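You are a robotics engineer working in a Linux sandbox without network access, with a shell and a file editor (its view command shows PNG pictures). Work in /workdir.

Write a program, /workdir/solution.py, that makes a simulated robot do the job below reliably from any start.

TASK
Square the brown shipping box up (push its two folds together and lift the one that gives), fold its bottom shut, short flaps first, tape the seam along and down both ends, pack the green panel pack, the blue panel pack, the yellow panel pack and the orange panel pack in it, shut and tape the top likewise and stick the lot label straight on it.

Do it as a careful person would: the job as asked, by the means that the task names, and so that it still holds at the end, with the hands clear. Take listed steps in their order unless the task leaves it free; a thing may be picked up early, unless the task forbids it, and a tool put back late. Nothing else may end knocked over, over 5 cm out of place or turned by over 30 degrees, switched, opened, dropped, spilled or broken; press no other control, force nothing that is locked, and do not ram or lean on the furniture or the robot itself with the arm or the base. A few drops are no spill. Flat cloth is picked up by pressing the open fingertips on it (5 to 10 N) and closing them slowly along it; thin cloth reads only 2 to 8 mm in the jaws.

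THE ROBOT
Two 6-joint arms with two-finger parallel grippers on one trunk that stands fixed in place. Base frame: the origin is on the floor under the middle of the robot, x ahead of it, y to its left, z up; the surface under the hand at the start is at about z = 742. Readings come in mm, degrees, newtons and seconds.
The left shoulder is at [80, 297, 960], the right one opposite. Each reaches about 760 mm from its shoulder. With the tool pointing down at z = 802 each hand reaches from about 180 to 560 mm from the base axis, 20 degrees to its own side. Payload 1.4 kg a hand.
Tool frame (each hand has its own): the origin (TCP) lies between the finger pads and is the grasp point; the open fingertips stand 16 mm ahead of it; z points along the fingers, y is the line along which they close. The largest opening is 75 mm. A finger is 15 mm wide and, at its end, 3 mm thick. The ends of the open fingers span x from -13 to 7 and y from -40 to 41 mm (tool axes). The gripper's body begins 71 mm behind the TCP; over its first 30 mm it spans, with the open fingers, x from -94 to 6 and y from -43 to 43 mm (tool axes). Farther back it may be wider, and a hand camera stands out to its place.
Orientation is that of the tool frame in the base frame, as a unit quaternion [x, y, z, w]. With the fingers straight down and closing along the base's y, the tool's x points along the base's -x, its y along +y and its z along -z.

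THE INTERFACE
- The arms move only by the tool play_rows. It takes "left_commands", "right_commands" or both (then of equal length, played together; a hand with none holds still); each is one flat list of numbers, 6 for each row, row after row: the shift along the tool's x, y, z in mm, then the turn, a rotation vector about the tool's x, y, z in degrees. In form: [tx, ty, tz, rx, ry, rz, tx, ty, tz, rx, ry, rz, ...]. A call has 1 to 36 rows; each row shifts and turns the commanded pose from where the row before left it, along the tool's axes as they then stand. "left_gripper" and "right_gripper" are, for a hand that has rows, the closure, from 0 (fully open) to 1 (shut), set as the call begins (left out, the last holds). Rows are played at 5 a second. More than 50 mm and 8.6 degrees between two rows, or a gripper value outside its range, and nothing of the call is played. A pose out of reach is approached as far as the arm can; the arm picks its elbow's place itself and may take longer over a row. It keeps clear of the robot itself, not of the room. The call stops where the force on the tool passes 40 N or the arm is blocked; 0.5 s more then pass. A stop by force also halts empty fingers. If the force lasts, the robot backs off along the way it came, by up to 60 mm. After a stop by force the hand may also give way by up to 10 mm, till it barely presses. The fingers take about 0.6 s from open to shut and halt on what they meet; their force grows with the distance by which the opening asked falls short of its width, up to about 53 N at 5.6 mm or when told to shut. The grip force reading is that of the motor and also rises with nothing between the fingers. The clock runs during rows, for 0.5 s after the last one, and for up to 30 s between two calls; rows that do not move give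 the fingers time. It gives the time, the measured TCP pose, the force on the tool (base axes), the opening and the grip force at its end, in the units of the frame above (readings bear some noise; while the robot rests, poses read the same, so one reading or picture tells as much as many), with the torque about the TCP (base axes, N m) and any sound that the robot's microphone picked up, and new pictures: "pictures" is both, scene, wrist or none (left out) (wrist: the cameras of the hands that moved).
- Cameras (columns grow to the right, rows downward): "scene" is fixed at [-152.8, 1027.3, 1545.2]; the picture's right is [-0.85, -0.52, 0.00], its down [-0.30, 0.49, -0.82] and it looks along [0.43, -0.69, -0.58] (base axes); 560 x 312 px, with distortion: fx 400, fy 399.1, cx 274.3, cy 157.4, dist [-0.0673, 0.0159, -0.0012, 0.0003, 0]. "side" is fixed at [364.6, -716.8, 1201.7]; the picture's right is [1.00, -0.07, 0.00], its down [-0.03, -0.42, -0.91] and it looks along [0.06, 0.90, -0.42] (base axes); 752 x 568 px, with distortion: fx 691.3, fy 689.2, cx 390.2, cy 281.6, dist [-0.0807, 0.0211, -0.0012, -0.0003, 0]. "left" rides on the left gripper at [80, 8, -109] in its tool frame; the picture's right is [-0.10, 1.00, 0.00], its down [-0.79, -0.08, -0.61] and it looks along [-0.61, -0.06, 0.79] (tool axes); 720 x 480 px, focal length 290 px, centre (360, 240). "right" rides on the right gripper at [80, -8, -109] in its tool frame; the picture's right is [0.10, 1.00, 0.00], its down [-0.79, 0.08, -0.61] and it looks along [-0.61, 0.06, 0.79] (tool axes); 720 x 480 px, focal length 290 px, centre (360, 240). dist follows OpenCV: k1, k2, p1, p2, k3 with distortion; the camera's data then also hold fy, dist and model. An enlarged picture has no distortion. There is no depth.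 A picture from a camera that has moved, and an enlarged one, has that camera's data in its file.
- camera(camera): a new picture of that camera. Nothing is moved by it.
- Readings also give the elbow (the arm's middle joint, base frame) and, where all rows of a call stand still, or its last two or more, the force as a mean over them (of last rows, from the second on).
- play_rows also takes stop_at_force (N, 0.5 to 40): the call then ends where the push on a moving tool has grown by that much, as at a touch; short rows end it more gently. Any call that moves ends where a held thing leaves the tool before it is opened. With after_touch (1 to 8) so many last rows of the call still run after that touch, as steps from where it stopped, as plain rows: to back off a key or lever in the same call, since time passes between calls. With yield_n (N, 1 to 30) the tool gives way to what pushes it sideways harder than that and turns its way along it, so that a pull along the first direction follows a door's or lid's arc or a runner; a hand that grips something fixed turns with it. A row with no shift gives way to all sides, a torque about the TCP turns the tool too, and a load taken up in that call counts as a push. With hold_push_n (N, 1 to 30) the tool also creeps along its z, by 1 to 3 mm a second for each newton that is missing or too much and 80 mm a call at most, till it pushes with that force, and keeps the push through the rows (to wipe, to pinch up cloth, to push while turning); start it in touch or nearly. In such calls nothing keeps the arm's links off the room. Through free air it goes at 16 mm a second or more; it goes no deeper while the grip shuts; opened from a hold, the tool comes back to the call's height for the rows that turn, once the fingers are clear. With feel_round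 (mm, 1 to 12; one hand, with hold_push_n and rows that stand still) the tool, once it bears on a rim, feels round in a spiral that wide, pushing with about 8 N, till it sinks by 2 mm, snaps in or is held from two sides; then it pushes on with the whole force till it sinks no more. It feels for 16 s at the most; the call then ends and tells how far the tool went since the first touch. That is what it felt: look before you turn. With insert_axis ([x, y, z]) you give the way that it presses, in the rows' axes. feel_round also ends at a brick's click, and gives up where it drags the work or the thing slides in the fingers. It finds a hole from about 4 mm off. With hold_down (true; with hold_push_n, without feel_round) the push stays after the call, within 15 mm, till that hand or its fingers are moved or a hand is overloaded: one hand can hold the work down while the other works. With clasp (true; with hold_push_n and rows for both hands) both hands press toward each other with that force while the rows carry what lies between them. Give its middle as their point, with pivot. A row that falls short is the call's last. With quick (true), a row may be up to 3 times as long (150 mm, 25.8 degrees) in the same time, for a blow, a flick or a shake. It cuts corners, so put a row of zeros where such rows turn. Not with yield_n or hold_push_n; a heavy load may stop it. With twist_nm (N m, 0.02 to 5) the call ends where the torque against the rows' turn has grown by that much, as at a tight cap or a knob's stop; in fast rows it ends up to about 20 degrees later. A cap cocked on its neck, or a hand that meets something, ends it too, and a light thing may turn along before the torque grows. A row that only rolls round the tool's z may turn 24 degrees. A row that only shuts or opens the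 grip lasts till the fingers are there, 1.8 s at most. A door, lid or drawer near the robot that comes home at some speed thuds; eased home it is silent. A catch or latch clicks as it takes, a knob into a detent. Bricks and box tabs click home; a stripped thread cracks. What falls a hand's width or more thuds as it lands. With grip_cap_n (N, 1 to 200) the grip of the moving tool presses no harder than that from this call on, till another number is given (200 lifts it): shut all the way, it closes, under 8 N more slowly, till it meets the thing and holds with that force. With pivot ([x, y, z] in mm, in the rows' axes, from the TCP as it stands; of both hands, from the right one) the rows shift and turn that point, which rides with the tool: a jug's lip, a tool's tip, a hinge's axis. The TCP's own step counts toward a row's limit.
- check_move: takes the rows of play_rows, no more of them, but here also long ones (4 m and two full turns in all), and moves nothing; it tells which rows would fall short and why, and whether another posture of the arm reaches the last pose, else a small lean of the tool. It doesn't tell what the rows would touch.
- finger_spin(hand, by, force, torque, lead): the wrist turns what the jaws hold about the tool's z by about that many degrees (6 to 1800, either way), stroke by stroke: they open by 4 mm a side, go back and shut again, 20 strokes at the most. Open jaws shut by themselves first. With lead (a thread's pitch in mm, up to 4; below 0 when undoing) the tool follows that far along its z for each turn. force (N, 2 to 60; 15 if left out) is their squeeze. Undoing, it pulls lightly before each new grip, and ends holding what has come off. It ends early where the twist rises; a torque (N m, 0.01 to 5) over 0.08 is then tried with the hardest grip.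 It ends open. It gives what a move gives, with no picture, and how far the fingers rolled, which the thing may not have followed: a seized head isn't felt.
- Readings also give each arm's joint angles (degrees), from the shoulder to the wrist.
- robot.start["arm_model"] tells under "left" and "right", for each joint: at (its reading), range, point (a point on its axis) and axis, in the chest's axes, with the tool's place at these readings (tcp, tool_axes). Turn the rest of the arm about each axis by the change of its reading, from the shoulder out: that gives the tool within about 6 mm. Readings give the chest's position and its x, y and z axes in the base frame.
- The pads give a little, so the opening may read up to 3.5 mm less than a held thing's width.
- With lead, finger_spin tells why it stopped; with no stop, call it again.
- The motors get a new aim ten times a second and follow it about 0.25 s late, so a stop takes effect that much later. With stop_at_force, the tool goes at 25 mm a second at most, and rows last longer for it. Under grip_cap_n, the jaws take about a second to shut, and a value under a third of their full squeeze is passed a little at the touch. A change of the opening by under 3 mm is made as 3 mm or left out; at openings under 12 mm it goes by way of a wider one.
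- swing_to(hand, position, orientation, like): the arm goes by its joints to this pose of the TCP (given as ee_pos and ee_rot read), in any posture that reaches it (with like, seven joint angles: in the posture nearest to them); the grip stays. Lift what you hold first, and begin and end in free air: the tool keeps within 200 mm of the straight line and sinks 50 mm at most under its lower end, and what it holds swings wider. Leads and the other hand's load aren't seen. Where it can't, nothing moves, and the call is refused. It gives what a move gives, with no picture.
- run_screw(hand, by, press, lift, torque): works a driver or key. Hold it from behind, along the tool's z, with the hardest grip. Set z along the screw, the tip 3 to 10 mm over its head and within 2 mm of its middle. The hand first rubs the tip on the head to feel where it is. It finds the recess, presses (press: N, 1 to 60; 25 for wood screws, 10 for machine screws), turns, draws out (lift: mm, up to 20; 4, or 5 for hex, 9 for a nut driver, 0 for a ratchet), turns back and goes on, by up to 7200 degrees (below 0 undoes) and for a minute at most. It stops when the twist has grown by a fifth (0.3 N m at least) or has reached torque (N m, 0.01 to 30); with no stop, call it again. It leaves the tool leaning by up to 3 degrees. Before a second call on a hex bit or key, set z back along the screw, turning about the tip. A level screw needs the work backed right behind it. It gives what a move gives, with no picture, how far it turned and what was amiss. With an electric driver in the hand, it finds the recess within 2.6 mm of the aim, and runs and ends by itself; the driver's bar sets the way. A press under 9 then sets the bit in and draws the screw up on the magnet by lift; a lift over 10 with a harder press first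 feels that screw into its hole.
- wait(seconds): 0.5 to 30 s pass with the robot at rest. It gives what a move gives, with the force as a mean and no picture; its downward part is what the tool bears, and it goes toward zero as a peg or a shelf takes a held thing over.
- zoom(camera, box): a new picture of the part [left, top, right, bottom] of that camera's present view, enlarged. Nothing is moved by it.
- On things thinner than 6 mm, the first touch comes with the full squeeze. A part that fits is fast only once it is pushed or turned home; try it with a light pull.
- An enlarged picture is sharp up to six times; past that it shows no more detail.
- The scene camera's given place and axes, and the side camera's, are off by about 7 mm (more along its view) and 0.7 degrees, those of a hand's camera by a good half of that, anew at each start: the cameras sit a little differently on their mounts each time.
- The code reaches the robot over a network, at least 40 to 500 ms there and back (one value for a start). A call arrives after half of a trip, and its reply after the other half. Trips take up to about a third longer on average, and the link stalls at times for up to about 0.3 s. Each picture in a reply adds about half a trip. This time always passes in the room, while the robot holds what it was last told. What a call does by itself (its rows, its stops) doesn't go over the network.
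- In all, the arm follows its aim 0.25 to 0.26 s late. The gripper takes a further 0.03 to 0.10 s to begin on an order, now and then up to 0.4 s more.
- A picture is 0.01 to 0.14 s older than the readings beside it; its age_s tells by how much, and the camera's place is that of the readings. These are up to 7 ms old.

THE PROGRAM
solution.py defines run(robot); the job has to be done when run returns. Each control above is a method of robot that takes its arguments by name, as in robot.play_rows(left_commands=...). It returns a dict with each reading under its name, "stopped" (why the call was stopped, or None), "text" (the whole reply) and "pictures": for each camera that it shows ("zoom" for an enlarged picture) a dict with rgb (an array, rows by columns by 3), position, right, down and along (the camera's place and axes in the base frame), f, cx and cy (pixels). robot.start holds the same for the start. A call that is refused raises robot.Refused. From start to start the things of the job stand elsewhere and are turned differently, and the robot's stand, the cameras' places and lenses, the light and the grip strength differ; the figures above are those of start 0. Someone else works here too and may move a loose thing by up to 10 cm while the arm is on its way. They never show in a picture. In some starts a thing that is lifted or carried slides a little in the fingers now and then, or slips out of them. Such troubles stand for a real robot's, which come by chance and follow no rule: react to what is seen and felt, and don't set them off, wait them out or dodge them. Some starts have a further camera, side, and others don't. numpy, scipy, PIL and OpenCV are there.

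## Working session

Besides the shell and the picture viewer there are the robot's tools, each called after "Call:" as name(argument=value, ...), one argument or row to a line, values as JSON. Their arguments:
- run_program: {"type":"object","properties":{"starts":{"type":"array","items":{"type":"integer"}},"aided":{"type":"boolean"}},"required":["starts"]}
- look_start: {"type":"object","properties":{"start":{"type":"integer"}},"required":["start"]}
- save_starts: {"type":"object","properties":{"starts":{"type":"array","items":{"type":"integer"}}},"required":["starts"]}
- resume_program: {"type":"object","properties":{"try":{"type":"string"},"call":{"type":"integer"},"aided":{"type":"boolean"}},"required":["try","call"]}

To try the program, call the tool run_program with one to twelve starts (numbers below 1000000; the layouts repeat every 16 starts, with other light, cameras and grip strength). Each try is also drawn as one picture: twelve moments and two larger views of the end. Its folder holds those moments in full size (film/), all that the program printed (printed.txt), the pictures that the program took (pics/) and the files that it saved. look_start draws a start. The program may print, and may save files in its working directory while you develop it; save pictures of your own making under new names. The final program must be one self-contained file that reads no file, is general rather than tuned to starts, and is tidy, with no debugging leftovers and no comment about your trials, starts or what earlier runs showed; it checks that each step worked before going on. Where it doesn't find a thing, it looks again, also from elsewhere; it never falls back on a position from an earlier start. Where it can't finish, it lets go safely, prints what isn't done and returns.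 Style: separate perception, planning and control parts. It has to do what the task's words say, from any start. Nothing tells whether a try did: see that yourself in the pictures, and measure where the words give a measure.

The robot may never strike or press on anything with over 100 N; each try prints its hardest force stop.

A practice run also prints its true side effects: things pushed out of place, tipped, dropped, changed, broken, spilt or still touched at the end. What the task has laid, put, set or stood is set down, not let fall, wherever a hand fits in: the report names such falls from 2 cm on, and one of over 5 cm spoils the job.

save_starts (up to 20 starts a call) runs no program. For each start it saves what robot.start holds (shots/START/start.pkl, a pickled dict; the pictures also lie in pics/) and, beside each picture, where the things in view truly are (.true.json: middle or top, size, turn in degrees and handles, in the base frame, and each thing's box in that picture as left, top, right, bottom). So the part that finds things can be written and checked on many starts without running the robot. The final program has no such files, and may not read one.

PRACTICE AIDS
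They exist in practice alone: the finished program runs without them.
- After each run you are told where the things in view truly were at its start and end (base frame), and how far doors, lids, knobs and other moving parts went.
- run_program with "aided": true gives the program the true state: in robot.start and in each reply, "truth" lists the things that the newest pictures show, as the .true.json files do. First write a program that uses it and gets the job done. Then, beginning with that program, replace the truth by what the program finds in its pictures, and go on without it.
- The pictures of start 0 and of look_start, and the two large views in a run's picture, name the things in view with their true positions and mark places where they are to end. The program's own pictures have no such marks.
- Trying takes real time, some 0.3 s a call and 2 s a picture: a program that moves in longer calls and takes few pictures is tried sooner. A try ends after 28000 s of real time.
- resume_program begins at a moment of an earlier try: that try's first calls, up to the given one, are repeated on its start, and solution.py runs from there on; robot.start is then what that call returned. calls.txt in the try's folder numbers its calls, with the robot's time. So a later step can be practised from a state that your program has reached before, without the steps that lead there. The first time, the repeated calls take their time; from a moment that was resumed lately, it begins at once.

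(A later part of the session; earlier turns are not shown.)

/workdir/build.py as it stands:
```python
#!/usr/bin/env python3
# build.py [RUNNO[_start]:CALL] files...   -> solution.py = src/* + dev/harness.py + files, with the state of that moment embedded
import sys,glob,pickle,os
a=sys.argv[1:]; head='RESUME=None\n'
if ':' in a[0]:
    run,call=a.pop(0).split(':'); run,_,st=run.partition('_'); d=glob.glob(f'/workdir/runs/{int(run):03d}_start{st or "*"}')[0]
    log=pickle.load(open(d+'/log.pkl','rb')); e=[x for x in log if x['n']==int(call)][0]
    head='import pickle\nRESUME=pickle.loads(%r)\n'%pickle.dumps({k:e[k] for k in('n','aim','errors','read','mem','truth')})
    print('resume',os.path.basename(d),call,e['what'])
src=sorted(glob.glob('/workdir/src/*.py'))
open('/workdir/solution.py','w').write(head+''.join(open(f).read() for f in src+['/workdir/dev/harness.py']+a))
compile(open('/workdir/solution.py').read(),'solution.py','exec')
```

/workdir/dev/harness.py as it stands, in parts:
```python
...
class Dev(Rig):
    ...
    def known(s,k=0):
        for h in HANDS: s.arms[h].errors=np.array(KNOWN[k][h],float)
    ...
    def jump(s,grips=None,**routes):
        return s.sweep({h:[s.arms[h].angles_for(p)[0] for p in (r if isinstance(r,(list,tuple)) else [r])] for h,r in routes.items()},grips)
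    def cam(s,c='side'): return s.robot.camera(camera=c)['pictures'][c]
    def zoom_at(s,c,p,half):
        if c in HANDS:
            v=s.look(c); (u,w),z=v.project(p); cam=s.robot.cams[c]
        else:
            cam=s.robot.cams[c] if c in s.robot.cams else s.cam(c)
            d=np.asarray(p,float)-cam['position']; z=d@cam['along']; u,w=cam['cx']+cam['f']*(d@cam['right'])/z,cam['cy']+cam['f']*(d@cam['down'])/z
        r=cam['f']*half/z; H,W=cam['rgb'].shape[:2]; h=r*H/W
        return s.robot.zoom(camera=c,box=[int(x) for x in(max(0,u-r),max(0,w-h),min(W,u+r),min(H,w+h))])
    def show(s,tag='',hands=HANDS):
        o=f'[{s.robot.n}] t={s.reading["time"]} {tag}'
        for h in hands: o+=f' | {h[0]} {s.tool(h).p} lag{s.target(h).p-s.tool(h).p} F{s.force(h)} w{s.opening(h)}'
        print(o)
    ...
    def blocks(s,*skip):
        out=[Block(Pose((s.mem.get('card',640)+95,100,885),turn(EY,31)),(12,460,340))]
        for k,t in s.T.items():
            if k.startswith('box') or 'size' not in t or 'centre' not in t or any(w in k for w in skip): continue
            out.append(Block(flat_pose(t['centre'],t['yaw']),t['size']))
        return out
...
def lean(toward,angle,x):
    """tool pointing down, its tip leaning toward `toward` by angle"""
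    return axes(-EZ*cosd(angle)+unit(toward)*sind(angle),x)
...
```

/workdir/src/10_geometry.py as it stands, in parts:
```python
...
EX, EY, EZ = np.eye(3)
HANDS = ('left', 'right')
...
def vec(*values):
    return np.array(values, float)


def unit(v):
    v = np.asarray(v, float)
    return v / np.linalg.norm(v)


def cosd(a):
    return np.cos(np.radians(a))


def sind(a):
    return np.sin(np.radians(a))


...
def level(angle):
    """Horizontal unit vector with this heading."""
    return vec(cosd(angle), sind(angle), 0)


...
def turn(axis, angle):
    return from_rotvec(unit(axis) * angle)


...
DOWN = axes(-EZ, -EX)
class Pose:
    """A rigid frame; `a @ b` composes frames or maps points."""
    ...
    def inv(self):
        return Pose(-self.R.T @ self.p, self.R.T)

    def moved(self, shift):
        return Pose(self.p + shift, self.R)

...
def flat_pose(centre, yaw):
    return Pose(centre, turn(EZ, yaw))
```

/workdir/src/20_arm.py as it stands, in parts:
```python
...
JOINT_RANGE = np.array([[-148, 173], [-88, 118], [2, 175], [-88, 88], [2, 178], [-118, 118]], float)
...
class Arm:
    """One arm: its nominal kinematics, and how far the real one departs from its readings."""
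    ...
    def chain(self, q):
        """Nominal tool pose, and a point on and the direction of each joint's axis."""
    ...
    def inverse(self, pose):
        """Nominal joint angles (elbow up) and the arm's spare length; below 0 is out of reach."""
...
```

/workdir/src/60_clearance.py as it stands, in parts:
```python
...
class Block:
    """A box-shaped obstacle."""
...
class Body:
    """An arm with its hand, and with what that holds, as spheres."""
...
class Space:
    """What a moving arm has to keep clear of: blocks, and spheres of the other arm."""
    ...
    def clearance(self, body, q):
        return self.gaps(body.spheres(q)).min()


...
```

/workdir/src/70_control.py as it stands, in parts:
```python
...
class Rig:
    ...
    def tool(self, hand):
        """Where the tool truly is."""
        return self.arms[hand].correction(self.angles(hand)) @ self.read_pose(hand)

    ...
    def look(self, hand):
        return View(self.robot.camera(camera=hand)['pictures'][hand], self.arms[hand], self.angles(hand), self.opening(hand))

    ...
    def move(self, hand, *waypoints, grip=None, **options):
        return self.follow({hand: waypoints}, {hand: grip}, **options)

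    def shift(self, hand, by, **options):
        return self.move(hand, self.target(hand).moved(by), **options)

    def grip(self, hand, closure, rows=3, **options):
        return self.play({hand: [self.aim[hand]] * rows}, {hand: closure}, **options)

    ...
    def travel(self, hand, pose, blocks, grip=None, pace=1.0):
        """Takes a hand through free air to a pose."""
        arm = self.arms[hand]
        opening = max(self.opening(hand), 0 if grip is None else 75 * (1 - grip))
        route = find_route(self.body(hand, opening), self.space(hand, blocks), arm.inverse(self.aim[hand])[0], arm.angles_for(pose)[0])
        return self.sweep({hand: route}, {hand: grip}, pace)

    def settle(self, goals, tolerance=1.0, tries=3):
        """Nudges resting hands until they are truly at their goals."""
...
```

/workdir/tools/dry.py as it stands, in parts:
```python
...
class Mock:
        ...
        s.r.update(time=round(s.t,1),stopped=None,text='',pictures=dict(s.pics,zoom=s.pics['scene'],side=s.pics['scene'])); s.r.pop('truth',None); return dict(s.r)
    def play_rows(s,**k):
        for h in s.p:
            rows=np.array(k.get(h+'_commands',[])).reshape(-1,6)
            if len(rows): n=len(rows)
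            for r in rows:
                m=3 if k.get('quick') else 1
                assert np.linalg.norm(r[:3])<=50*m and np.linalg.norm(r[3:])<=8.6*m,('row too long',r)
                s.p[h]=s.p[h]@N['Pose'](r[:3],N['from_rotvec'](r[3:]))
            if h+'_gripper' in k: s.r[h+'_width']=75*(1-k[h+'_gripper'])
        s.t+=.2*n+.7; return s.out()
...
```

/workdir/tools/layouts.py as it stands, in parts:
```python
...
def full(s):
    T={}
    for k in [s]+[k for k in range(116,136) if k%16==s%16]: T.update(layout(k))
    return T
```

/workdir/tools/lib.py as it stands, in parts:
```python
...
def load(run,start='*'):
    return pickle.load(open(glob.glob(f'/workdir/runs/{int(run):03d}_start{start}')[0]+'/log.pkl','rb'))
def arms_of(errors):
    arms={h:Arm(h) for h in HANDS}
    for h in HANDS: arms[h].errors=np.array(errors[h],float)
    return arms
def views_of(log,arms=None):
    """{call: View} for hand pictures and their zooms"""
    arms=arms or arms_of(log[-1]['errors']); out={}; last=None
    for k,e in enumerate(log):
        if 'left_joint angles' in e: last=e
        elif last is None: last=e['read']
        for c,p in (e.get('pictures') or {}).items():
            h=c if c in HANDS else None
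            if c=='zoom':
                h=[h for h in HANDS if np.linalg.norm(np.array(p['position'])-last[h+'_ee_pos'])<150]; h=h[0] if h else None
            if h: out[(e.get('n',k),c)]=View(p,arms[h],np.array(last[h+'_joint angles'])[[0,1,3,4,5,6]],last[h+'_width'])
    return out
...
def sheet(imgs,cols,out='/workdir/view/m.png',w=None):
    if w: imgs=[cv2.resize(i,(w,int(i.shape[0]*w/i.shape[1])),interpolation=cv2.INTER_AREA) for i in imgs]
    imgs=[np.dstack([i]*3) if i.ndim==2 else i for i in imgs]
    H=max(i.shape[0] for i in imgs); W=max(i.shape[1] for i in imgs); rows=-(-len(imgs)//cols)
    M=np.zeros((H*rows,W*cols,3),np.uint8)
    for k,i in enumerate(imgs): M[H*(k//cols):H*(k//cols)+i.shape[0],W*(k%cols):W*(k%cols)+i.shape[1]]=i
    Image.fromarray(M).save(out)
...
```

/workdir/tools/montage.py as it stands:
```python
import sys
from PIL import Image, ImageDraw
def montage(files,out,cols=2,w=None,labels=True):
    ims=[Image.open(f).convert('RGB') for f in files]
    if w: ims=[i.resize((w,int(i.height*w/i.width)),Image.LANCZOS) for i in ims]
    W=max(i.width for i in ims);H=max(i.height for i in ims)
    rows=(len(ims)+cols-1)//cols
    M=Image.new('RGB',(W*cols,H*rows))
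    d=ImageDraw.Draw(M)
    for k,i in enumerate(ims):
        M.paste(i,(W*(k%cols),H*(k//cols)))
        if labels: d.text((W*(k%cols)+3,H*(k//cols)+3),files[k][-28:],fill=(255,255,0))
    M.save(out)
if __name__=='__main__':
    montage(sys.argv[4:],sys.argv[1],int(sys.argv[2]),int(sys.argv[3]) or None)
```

```bash
cd /workdir && cat >> dev/harness.py <<'E'
def gun_pose(t): return flat_pose(t['handles'][0],t['yaw'])
def gun_work(contact,travel,phi):
    """gun frame with the roller centre at `contact`, nose down and swung by phi toward the travel"""
    t=unit(travel); X=-EZ*cosd(phi)+t*sind(phi); Y=-t*cosd(phi)-EZ*sind(phi)
    R=np.column_stack([X,Y,np.cross(X,Y)]); return Pose(np.asarray(contact,float)-R@vec(234.5,-32,0),R)
def gunrep(g,tag,held):
    t=g.T['red tape gun']; G=g.tool('right')@held.inv()
    print(f'   [{g.robot.n}]',tag,'gun',t['centre'],t['yaw'],t['tilt'],t.get('handles'),'expected',G@(93,18,0),G.p,[k for k in g.T if 'tape' in k and 'gun' not in k])
E
cat > dev/e11.py <<'E'
def main(g):
    g.known(); G=flat_pose((361,-359,769),6); held=Pose((10,-1,0),turn(EY,-10)@DOWN)
    g.travel('right',G@Pose((150,60,150),turn(EZ,60)@lean(-EX,5,-EX)),g.blocks(),grip=0); g.zoom_at('right',G@(200,-10,10),70); 
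    g.travel('right',(G@held).moved(EZ*80),g.blocks()); g.look('right')
    g.move('right',G@held,step=15); g.settle({'right':G@held}); g.show(hands=['right'])
    g.grip('right',1); g.look('right'); g.show(hands=['right']); print(g.reading['right_grasp_force']); gunrep(g,'gripped',held)
    g.shift('right',EZ*90,step=8,rest=3); g.look('right'); g.cam(); g.show(hands=['right']); print(g.reading['right_moment']); gunrep(g,'lifted',held)
    g.robot.wait(seconds=3); g.look('right'); gunrep(g,'lifted',held)
    g.shift('right',EZ*120,step=15)
    W=lambda y,z,phi: gun_work((420,y,z),EY,phi)@held
    g.jump(left=Pose((300,420,960),DOWN),right=W(-90,850,0)); g.look('right'); g.cam(); g.show(hands=['right']); gunrep(g,'work',held)
    g.zoom_at('side',(420,-90,860),70)
E
./build.py dev/e11.py; sed -i "s/t=g.T\['red tape gun'\]; G=/t=g.T.get('red tape gun',dict(centre=0,yaw=0,tilt=0)); G=/" dev/harness.py; ./build.py dev/e11.py; tools/dry.py 128 | cut -c1-200
```

```text
[6] t=6.7  | r [ 371.1 -359.   769. ] lag[ 0.  0. -0.] F[0.2 0.4 0.1] w75.0
[8] t=8.0  | r [ 371.1 -359.   769. ] lag[ 0.  0. -0.] F[0.2 0.4 0.1] w0.0
0.0
   [8] gripped gun 0 0 0 None expected [ 451.6 -331.4  769. ] [ 361. -359.  769.] []
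[11] t=11.7  | r [ 371.1 -359.   859. ] lag[ 0.  0. -0.] F[0.2 0.4 0.1] w0.0
[-0.02, -0.01, 0.01]
   [11] lifted gun 0 0 0 None expected [ 451.6 -331.4  859. ] [ 361. -359.  859.] []
   [13] lifted gun 0 0 0 None expected [ 451.6 -331.4  859. ] [ 361. -359.  859.] []
  UNREACH right 27 28 [ 410.3 -124.1 1088.5] [  44.3  -11.6  148.5  -36.4  132.3 -167.7] -49.7
[17] t=20.3  | r [ 419.9 -121.1 1074.5] lag[-0.  0. -0.] F[0.2 0.4 0.1] w0.0
   [17] work gun 0 0 0 None expected [ 419.9 -140.1  991.5] [ 419.9 -122.1 1084.5] []
dry time 20
```

```bash
cd /workdir && cat > /tmp/r1.py <<'E'
exec(open('/workdir/tools/lib.py').read())
arm=Arm('right'); body=Body(arm,20); sp=Space([Block(Pose((640+95,0,885),turn(EY,31)),(12,1460,340))])
def margin(p):
    q,s=arm.inverse(p); return min((q-JOINT_RANGE[:,0]).min(),(JOINT_RANGE[:,1]-q).min(),s/2),q
def rng(held,c,t):
    ok=[phi for phi in range(-90,91,10) if (lambda m:m[0]>4 and sp.clearance(body,m[1])>10)(margin(gun_work(c,t,phi)@held))]
    return f'{min(ok):4d}..{max(ok):3d}' if ok else '    --   '
for flip in (0,180):
  for beta in ((0,25,45) if flip==0 else (0,30,-25)):
    held=Pose((10,0,0),turn(EY,-beta)@turn(EZ,flip)@DOWN)
    for hd in ((150,180,210) if flip==0 else (90,120,150,180)):
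        t=level(hd); o=f'flip{flip} b{beta:3d} travel{hd}: '
        for cx,cy in ((400,0),(400,-100),(350,50)):
            for z in (930,858):
                o+=' '.join(rng(held,vec(cx,cy,z)+t*s-EZ*d,t) for s,d in((-120,30),(120,30)))+' | '
        print(o)
E
python3 /tmp/r1.py
```

```text
flip0 b  0 travel150:  -70.. 70  -80..-70 |     --        --    |  -70.. 70  -70..-70 |     --        --    |  -70.. 90  -80..-70 |   70.. 80     --    | 
flip0 b  0 travel180:  -80..-70   70.. 90 |     --      70.. 80 |  -80..-70     --    |     --        --    |  -80..-70   70.. 80 |     --        --    | 
flip0 b  0 travel210:     --        --    |     --        --    |     --        --    |     --        --    |     --        --    |     --        --    | 
flip0 b 25 travel150:  -80..-70  -80.. 80 |  -70..-70   80.. 80 |  -70..-70  -80..-80 |     --        --    |  -80..-70  -80.. 80 |  -70..-70     --    | 
flip0 b 25 travel180:  -80..-50     --    |  -70..-50     --    |  -80..-10  -30.. 20 |  -70..  0  -30.. 30 |  -80..-60  -80..-80 |  -70..-60     --    | 
flip0 b 25 travel210:  -80..-40     --    |  -80..-30  -60..-10 |     --        --    |  -70..-50     --    |  -80..-30  -60..  0 |  -80..-20  -50.. 10 | 
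flip0 b 45 travel150:  -80..-80     --    |     --        --    |  -80..-70     --    |  -70..-70     --    |  -80..-80     --    |     --        --    | 
flip0 b 45 travel180:  -80..-40     --    |  -70..-40     --    |  -70..-20  -20..  0 |  -60..-10  -20.. 20 |  -80..-60     --    |  -70..-60     --    | 
flip0 b 45 travel210:  -80..-30  -60..-20 |  -80..-30  -60..-10 |  -80..-40     --    |  -80..-30     --    |  -80..-30  -60..-10 |  -70..-20  -50..  0 | 
flip180 b  0 travel90:  -90.. 60  -30.. 60 |  -90.. 30  -30.. 50 |  -90.. 60  -70.. 60 |  -80.. 40  -70.. 40 |  -80.. 40  -20.. 60 |  -70.. 20  -20.. 50 | 
flip180 b  0 travel120:  -80.. 90  -80.. 60 |  -70.. 70  -60.. 50 |  -80.. 90  -80.. 60 |  -60.. 80  -60.. 40 |  -80.. 70  -80.. 60 |  -70.. 50  -50.. 50 | 
flip180 b  0 travel150:  -80.. 70  -80.. 80 |  -60.. 60  -50.. 70 |  -70.. 60  -80.. 80 |  -60.. 60  -50.. 60 |  -80.. 80  -80.. 80 |  -60.. 70  -50.. 60 | 
flip180 b  0 travel180:  -70.. 10  -60.. 90 |  -60.. 10  -40.. 90 |  -70..-40  -40.. 10 |  -60..-40  -30.. 10 |  -70.. 20  -70.. 90 |  -60.. 20  -50.. 80 | 
flip180 b 30 travel90:  -40.. 80   10.. 70 |  -50.. 70    0.. 60 |  -70.. 80  -10.. 70 |  -70.. 80  -20.. 60 |  -20.. 70   10.. 70 |  -40.. 60    0.. 60 | 
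flip180 b 30 travel120:  -80.. 90  -20.. 80 |  -80.. 80  -40.. 70 |  -80.. 70  -70.. 80 |  -70.. 70  -60.. 80 |  -80.. 90  -10.. 80 |  -70.. 80  -20.. 70 | 
flip180 b 30 travel150:  -80..  0  -80.. 90 |  -70.. 10  -60.. 80 |  -80..  0  -80.. 70 |  -70.. 10  -60.. 70 |  -80.. 20  -80.. 90 |  -70.. 30  -60.. 80 | 
flip180 b 30 travel180:  -80..-20  -80.. 20 |  -70..-10  -60.. 30 |  -70..-20  -80.. 10 |  -60..-10  -60.. 20 |  -80..-10  -80.. 40 |  -70..-10  -60.. 50 | 
flip180 b-25 travel90:  -90..-40  -50..-20 |  -90..-90  -60..-30 |  -50.. 30  -90..-30 |     --     -90..-50 |  -80..-50  -40..-20 |     --     -40..-30 | 
flip180 b-25 travel120:  -70.. 20  -80..  0 |     --     -50..-50 |  -50..-10  -80.. 20 |     --        --    |  -80.. 20  -80..-10 |     --     -50..-40 | 
flip180 b-25 travel150:   10.. 80  -60.. 10 |   40.. 60     --    |   30.. 80  -60..  0 |   50.. 60     --    |  -50.. 90  -80.. 20 |   60.. 80     --    | 
flip180 b-25 travel180:   10.. 20   70.. 90 |   20.. 20     --    |   20.. 20   90.. 90 |     --        --    |   10.. 40  -50.. 90 |   20.. 40     --    | 
```

```bash
cd /workdir
cat > dev/e11.py <<'E'
def main(g):
    g.known(); G=flat_pose((361,-359,769),6); held=Pose((15,-1,0),DOWN)
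    g.travel('right',G@Pose((170,40,130),turn(EZ,50)@DOWN),g.blocks(),grip=0); g.zoom_at('right',G@(200,-10,10),70); 
    g.travel('right',(G@held).moved(EZ*80),g.blocks()); g.look('right')
    g.move('right',G@held,step=15); g.settle({'right':G@held}); g.show(hands=['right'])
    g.grip('right',1); g.look('right'); g.show(hands=['right']); print(g.reading['right_grasp_force']); gunrep(g,'gripped',held)
    g.shift('right',EZ*50,step=8,rest=3); g.look('right'); g.cam(); g.show(hands=['right']); print(g.reading['right_moment']); gunrep(g,'lifted',held)
    g.robot.wait(seconds=3); g.look('right'); gunrep(g,'lifted',held)
    G2=flat_pose((330,-540,769),45)
    g.move('right',(G2@held).moved(EZ*50),step=20); g.look('right'); gunrep(g,'moved',held)
    g.move('right',(G2@held).moved(EZ*3),step=8); g.show(hands=['right']); g.grip('right',.3); g.shift('right',EZ*90); g.look('right'); gunrep(g,'put',held)
    G=gun_pose(g.T['red tape gun']) if 'red tape gun' in g.T else G2; held=Pose((45,-1,0),turn(EZ,180)@DOWN)
    g.travel('right',(G@held).moved(EZ*80),g.blocks(),grip=0); g.look('right')
    g.move('right',G@held,step=15); g.settle({'right':G@held}); g.grip('right',1); g.look('right'); g.show(hands=['right']); gunrep(g,'gripped',held)
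    g.shift('right',EZ*50,step=8,rest=3); g.look('right'); g.show(hands=['right']); print(g.reading['right_moment']); gunrep(g,'lifted',held)
    g.shift('right',EZ*130,step=15)
    W=lambda y,z,phi: gun_work((440,y,z),level(120),phi)@held
    g.jump(left=Pose((300,420,960),DOWN),right=W(-90,850,0)); g.look('right'); g.cam(); g.show(hands=['right']); gunrep(g,'work',held)
    g.zoom_at('side',(440,-90,860),70)
E
./build.py dev/e11.py; tools/dry.py 128 | cut -c1-200 | grep -E 'UNR|EXC|dry'
```

```text
dry time 37
```

Call:
run_program(
  starts=[0],
  aided=true,
)

```text
start 0: the program ran to its end; ended at 49 s after 36 calls; force stops 0; side effects: lot gun is still touched; picture: runs/025_start0/film.png
truly, at the start (base frame, mm): brown shipping box middle [430.0, 105.0, 744.0], turned -94.0 degrees; green panel pack middle [298.0, 418.0, 760.0], turned -43.0 degrees; brown shipping box inside top [385.0, 108.0, 820.0], turned -94.0 degrees; blue panel pack middle [335.0, 299.0, 760.0], turned 27.0 degrees; yellow panel pack middle [322.0, -218.0, 761.0], turned -16.0 degrees; orange panel pack middle [494.0, -202.0, 760.0], turned 10.0 degrees; lot label middle [397.0, 425.0, 815.0], turned -84.0 degrees; brown shipping box back bottom flap middle [330.0, -38.0, 753.0], turned to 0.0 degrees (shut 90.0, open 0.0); brown shipping box right bottom flap middle [331.0, -73.0, 746.0], turned to -0.0 degrees (shut 90.0, open 0.0); brown shipping box back wall middle [418.0, -45.0, 753.0], turned to 178.0 degrees (shut 90.0, open 0.0); brown shipping box right wall middle [415.0, -80.0, 746.0], turned to 2.0 degrees (shut 90.0, open 0.0); brown shipping box front bottom flap middle [341.0, 112.0, 744.0], turned to 0.0 degrees (shut 90.0, open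 0.0); brown shipping box left bottom flap middle [348.0, 147.0, 750.0], turned to 0.0 degrees (shut 90.0, open 0.0); brown shipping box left wall middle [433.0, 140.0, 750.0], turned to 2.0 degrees (shut 90.0, open 0.0); brown shipping box back top flap middle [507.0, -52.0, 753.0], turned to 0.0 degrees (shut 90.0, open 0.0); label feeder middle [434.0, 429.0, 777.0], turned -84.0 degrees
truly, at the end (base frame, mm): brown shipping box middle [430.0, 105.0, 744.0], turned -94.0 degrees; green panel pack middle [298.0, 418.0, 760.0], turned -43.0 degrees; brown shipping box inside top [385.0, 108.0, 820.0], turned -94.0 degrees; blue panel pack middle [335.0, 299.0, 760.0], turned 27.0 degrees; yellow panel pack middle [322.0, -218.0, 761.0], turned -16.0 degrees; orange panel pack middle [494.0, -202.0, 760.0], turned 10.0 degrees; lot label middle [397.0, 425.0, 815.0], turned -84.0 degrees; red tape gun middle [451.0, -136.0, 952.0], turned -162.0 degrees; label feeder middle [434.0, 429.0, 777.0], turned -84.0 degrees; brown shipping box right wall middle [415.0, -80.0, 746.0], turned to 2.0 degrees (shut 90.0, open 0.0); brown shipping box back wall middle [418.0, -45.0, 753.0], turned to 178.0 degrees (shut 90.0, open 0.0); brown shipping box back top flap middle [507.0, -52.0, 753.0], turned to 0.0 degrees (shut 90.0, open 0.0); brown shipping box right bottom flap middle [331.0, -73.0, 746.0], turned to -0.0 degrees (shut 90.0, open 0.0); brown shipping box back bottom flap middle [330.0, -38.0, 753.0], turned to 0.0 degrees (shut 90.0, open 0.0); brown shipping box front top flap middle [518.0, 98.0, 744.0], turned to 0.0 degrees (shut 90.0, open 0.0); brown shipping box left bottom flap middle [348.0, 147.0, 750.0], turned to 0.0 degrees (shut 90.0, open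 0.0)
truly, parts that move: brown shipping box back bottom flap turns from 90 (shut) to 0 (open) degrees: 0 at the start, 0 to 0 on the way, 0 at the end; brown shipping box right bottom flap turns from 90 (shut) to 0 (open) degrees: -0 at the start, -0 to -0 on the way, -0 at the end; brown shipping box back wall turns from 90 (shut) to 0 (open) degrees: 178 at the start, 178 to 178 on the way, 178 at the end; brown shipping box right wall turns from 90 (shut) to 0 (open) degrees: 2 at the start, 2 to 2 on the way, 2 at the end; brown shipping box front bottom flap turns from 90 (shut) to 0 (open) degrees: 0 at the start, 0 to 0 on the way, 0 at the end; brown shipping box left bottom flap turns from 90 (shut) to 0 (open) degrees: 0 at the start, 0 to 0 on the way, 0 at the end; brown shipping box left wall turns from 90 (shut) to 0 (open) degrees: 2 at the start, 2 to 2 on the way, 2 at the end; brown shipping box back top flap turns from 90 (shut) to 0 (open) degrees: 0 at the start, 0 to 0 on the way, 0 at the end
[8] t=9.3  | r [ 376.5 -358.1  768.8] lag[-0.5 -0.9 -1. ] F[ 0.1  0.2 -0.9] w75.0
[10] t=11.0  | r [ 376.7 -358.5  768.7] lag[-0.7 -0.5 -0.9] F[-0.1  0.3 -0.1] w21.8
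53.2
   [10] gripped gun [452.0, -331.0, 769.0] 6.0 0 [[361.0, -358.0, 769.0]] expected [ 452.4 -331.6  768.4] [ 361.7 -359.   768.7] []
[13] t=13.9  | r [ 363.6 -356.7  807.5] lag[12.4 -2.3 10.3] F[ 0.6  0.  -5.1] w21.8
[-0.08, 0.39, -0.05]
   [13] lifted gun [437.0, -330.0, 803.0] 6.0 3 [[346.0, -357.0, 808.0]] expected [ 439.2 -329.9  803.7] [ 348.6 -357.2  808.2] []
   [15] lifted gun [437.0, -330.0, 803.0] 6.0 3 [[346.0, -357.0, 808.0]] expected [ 439.2 -329.9  803.7] [ 348.6 -357.2  808.2] []
   [17] moved gun [378.0, -463.0, 811.0] 45.0 2 [[325.0, -541.0, 814.0]] expected [ 376.7 -460.3  812. ] [ 323.6 -538.8  814.4] []
[18] t=22.9  | r [ 336.9 -530.3  773.7] lag[ 4.4  0.2 -1.7] F[-1.3  0.  -1.3] w21.8
   [21] put gun [379.0, -465.0, 769.0] 45.0 0 [[326.0, -543.0, 769.0]] expected [ 379.4 -460.5  858.9] [ 326.5 -539.1  860.2] []
[29] t=37.5  | r [ 357.9 -511.4  769. ] lag[ 1.4 -0.8 -0.5] F[-0.2 -1.2  1.1] w21.8
   [29] gripped gun [380.0, -465.0, 769.0] 46.0 0 [[327.0, -544.0, 769.0]] expected [ 378.2 -463.9  769.1] [ 325.5 -542.6  769. ] []
[31] t=40.4  | r [ 351.1 -511.2  804.6] lag[ 8.2 -1.  13.9] F[-0.1  0.  -4.8] w21.8
[-0.25, 0.11, 0.01]
   [31] lifted gun [373.0, -466.0, 803.0] 45.0 2 [[320.0, -545.0, 806.0]] expected [ 371.8 -463.9  803.6] [ 318.5 -542.2  806. ] []
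[35] t=48.5  | r [ 448.4 -121.4  997.6] lag[ 7.   4.5 41.9] F[-1.1  0.3 -3.8] w21.8
   [35] work gun [451.0, -136.0, 952.0] -162.0 82 [[454.0, -117.0, 1046.0]] expected [ 451.4 -140.1  949.6] [ 454.9 -120.2 1042.2] []
```

```bash
cd /workdir && ls runs/025_start0/pics/*.png | xargs -n1 basename | tr '\n' ' '; python3 tools/montage.py view/m.png 2 752 $(ls runs/025_start0/pics/*zoom.png) $(ls runs/025_start0/pics/*side.png | tail -1) $(ls runs/025_start0/pics/*right.png | tail -1)
```

```text
000_left.png 000_right.png 000_scene.png 000_side.png 002_right.png 003_zoom.png 006_right.png 012_right.png 014_right.png 015_side.png 018_right.png 020_right.png 025_right.png 028_right.png 035_right.png 037_right.png 042_right.png 043_side.png 044_zoom.png 
```

View /workdir/view/m.png

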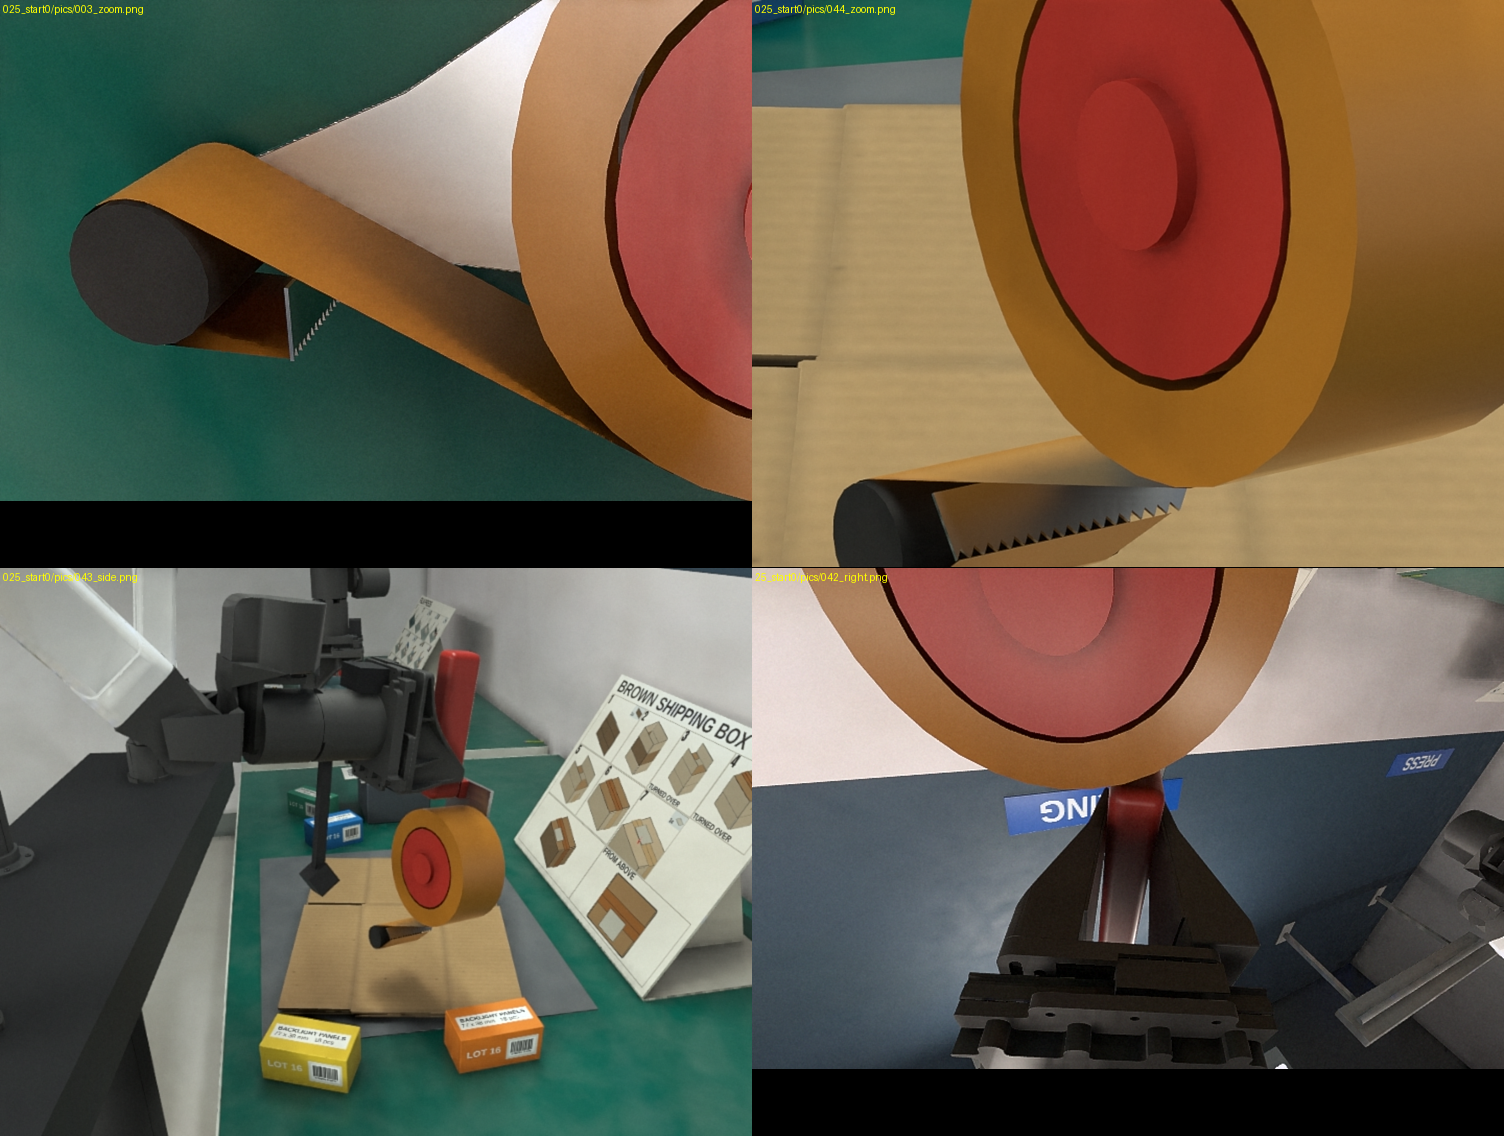

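```bash
cd /workdir && cat > /tmp/k1.py <<'E'
exec(open('/workdir/tools/lib.py').read())
X=[];Y=[]
for run in (14,16,17,18,19,20,25,11):
    log=load(run); arms=arms_of(log[-1]['errors'])
    for e in log:
        if e['what']=='play_rows' and 'aim' in e and not e['stopped']:
            for h in HANDS:
                a=arms[h]; q=np.array(e[h+'_joint angles'])[[0,1,3,4,5,6]]; qc,sp=a.inverse(Pose(*e['aim'][h]))
                if min((qc-JOINT_RANGE[:,0]).min(),(JOINT_RANGE[:,1]-qc).min())<1: continue
                T,P,D=a.chain(q); F=np.array(e[h+'_force']); M=np.array(e[h+'_moment'])
                tau=(np.cross((T.p-P)/1000,F)*D).sum(1)+D@M
                X.append(tau); Y.append(q-qc)
X=np.array(X);Y=np.array(Y); print(len(X))
np.set_printoptions(precision=2)
for j in range(6):
    ok=np.abs(Y[:,j])<20
    for _ in range(4):
        k=np.linalg.lstsq(np.c_[X[ok,j],np.ones(ok.sum())],Y[ok,j],rcond=None)[0]; r=Y[:,j]-k[0]*X[:,j]-k[1]; ok=np.abs(r)<3*np.median(np.abs(r))*1.48+.05
    print(j+1,k,'res',r[ok].std(),'tau range',X[:,j].min(),X[:,j].max(),ok.sum())
ims=[]
for j in range(6):
    im=np.full((300,400,3),255,np.uint8); s=np.abs(X[:,j]).max(); t=np.percentile(np.abs(Y[:,j]),99.5)
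    for x,y in zip(X[:,j],Y[:,j]): cv2.circle(im,(int(200+190*x/s),int(150-140*y/t)),2,(0,0,200),-1)
    cv2.putText(im,f'J{j+1} {s:.1f}Nm {t:.1f}deg',(5,15),0,.5,(0,0,0)); ims.append(im)
sheet(ims,3)
E
python3 /tmp/k1.py
```

```text
346
1 [0.67 0.1 ] res 0.2917358762554315 tau range -3.3899394386383683 2.325576383289675 320
2 [ 0.76 -0.08] res 0.4963100523862926 tau range -9.009455579758836 1.8447628058870107 337
3 [0.67 0.19] res 0.41556096559347133 tau range -3.7666902864691973 2.2383499007286467 314
4 [ 4.52 -0.13] res 1.5718219217358953 tau range -0.9433224339785299 1.9367078503663813 338
5 [4.64 0.28] res 0.8359815059690033 tau range -1.2676973234420654 1.4241318621526295 342
6 [4.49 0.07] res 0.36390897215767654 tau range -0.4838668016416586 0.3360708558722141 317
```

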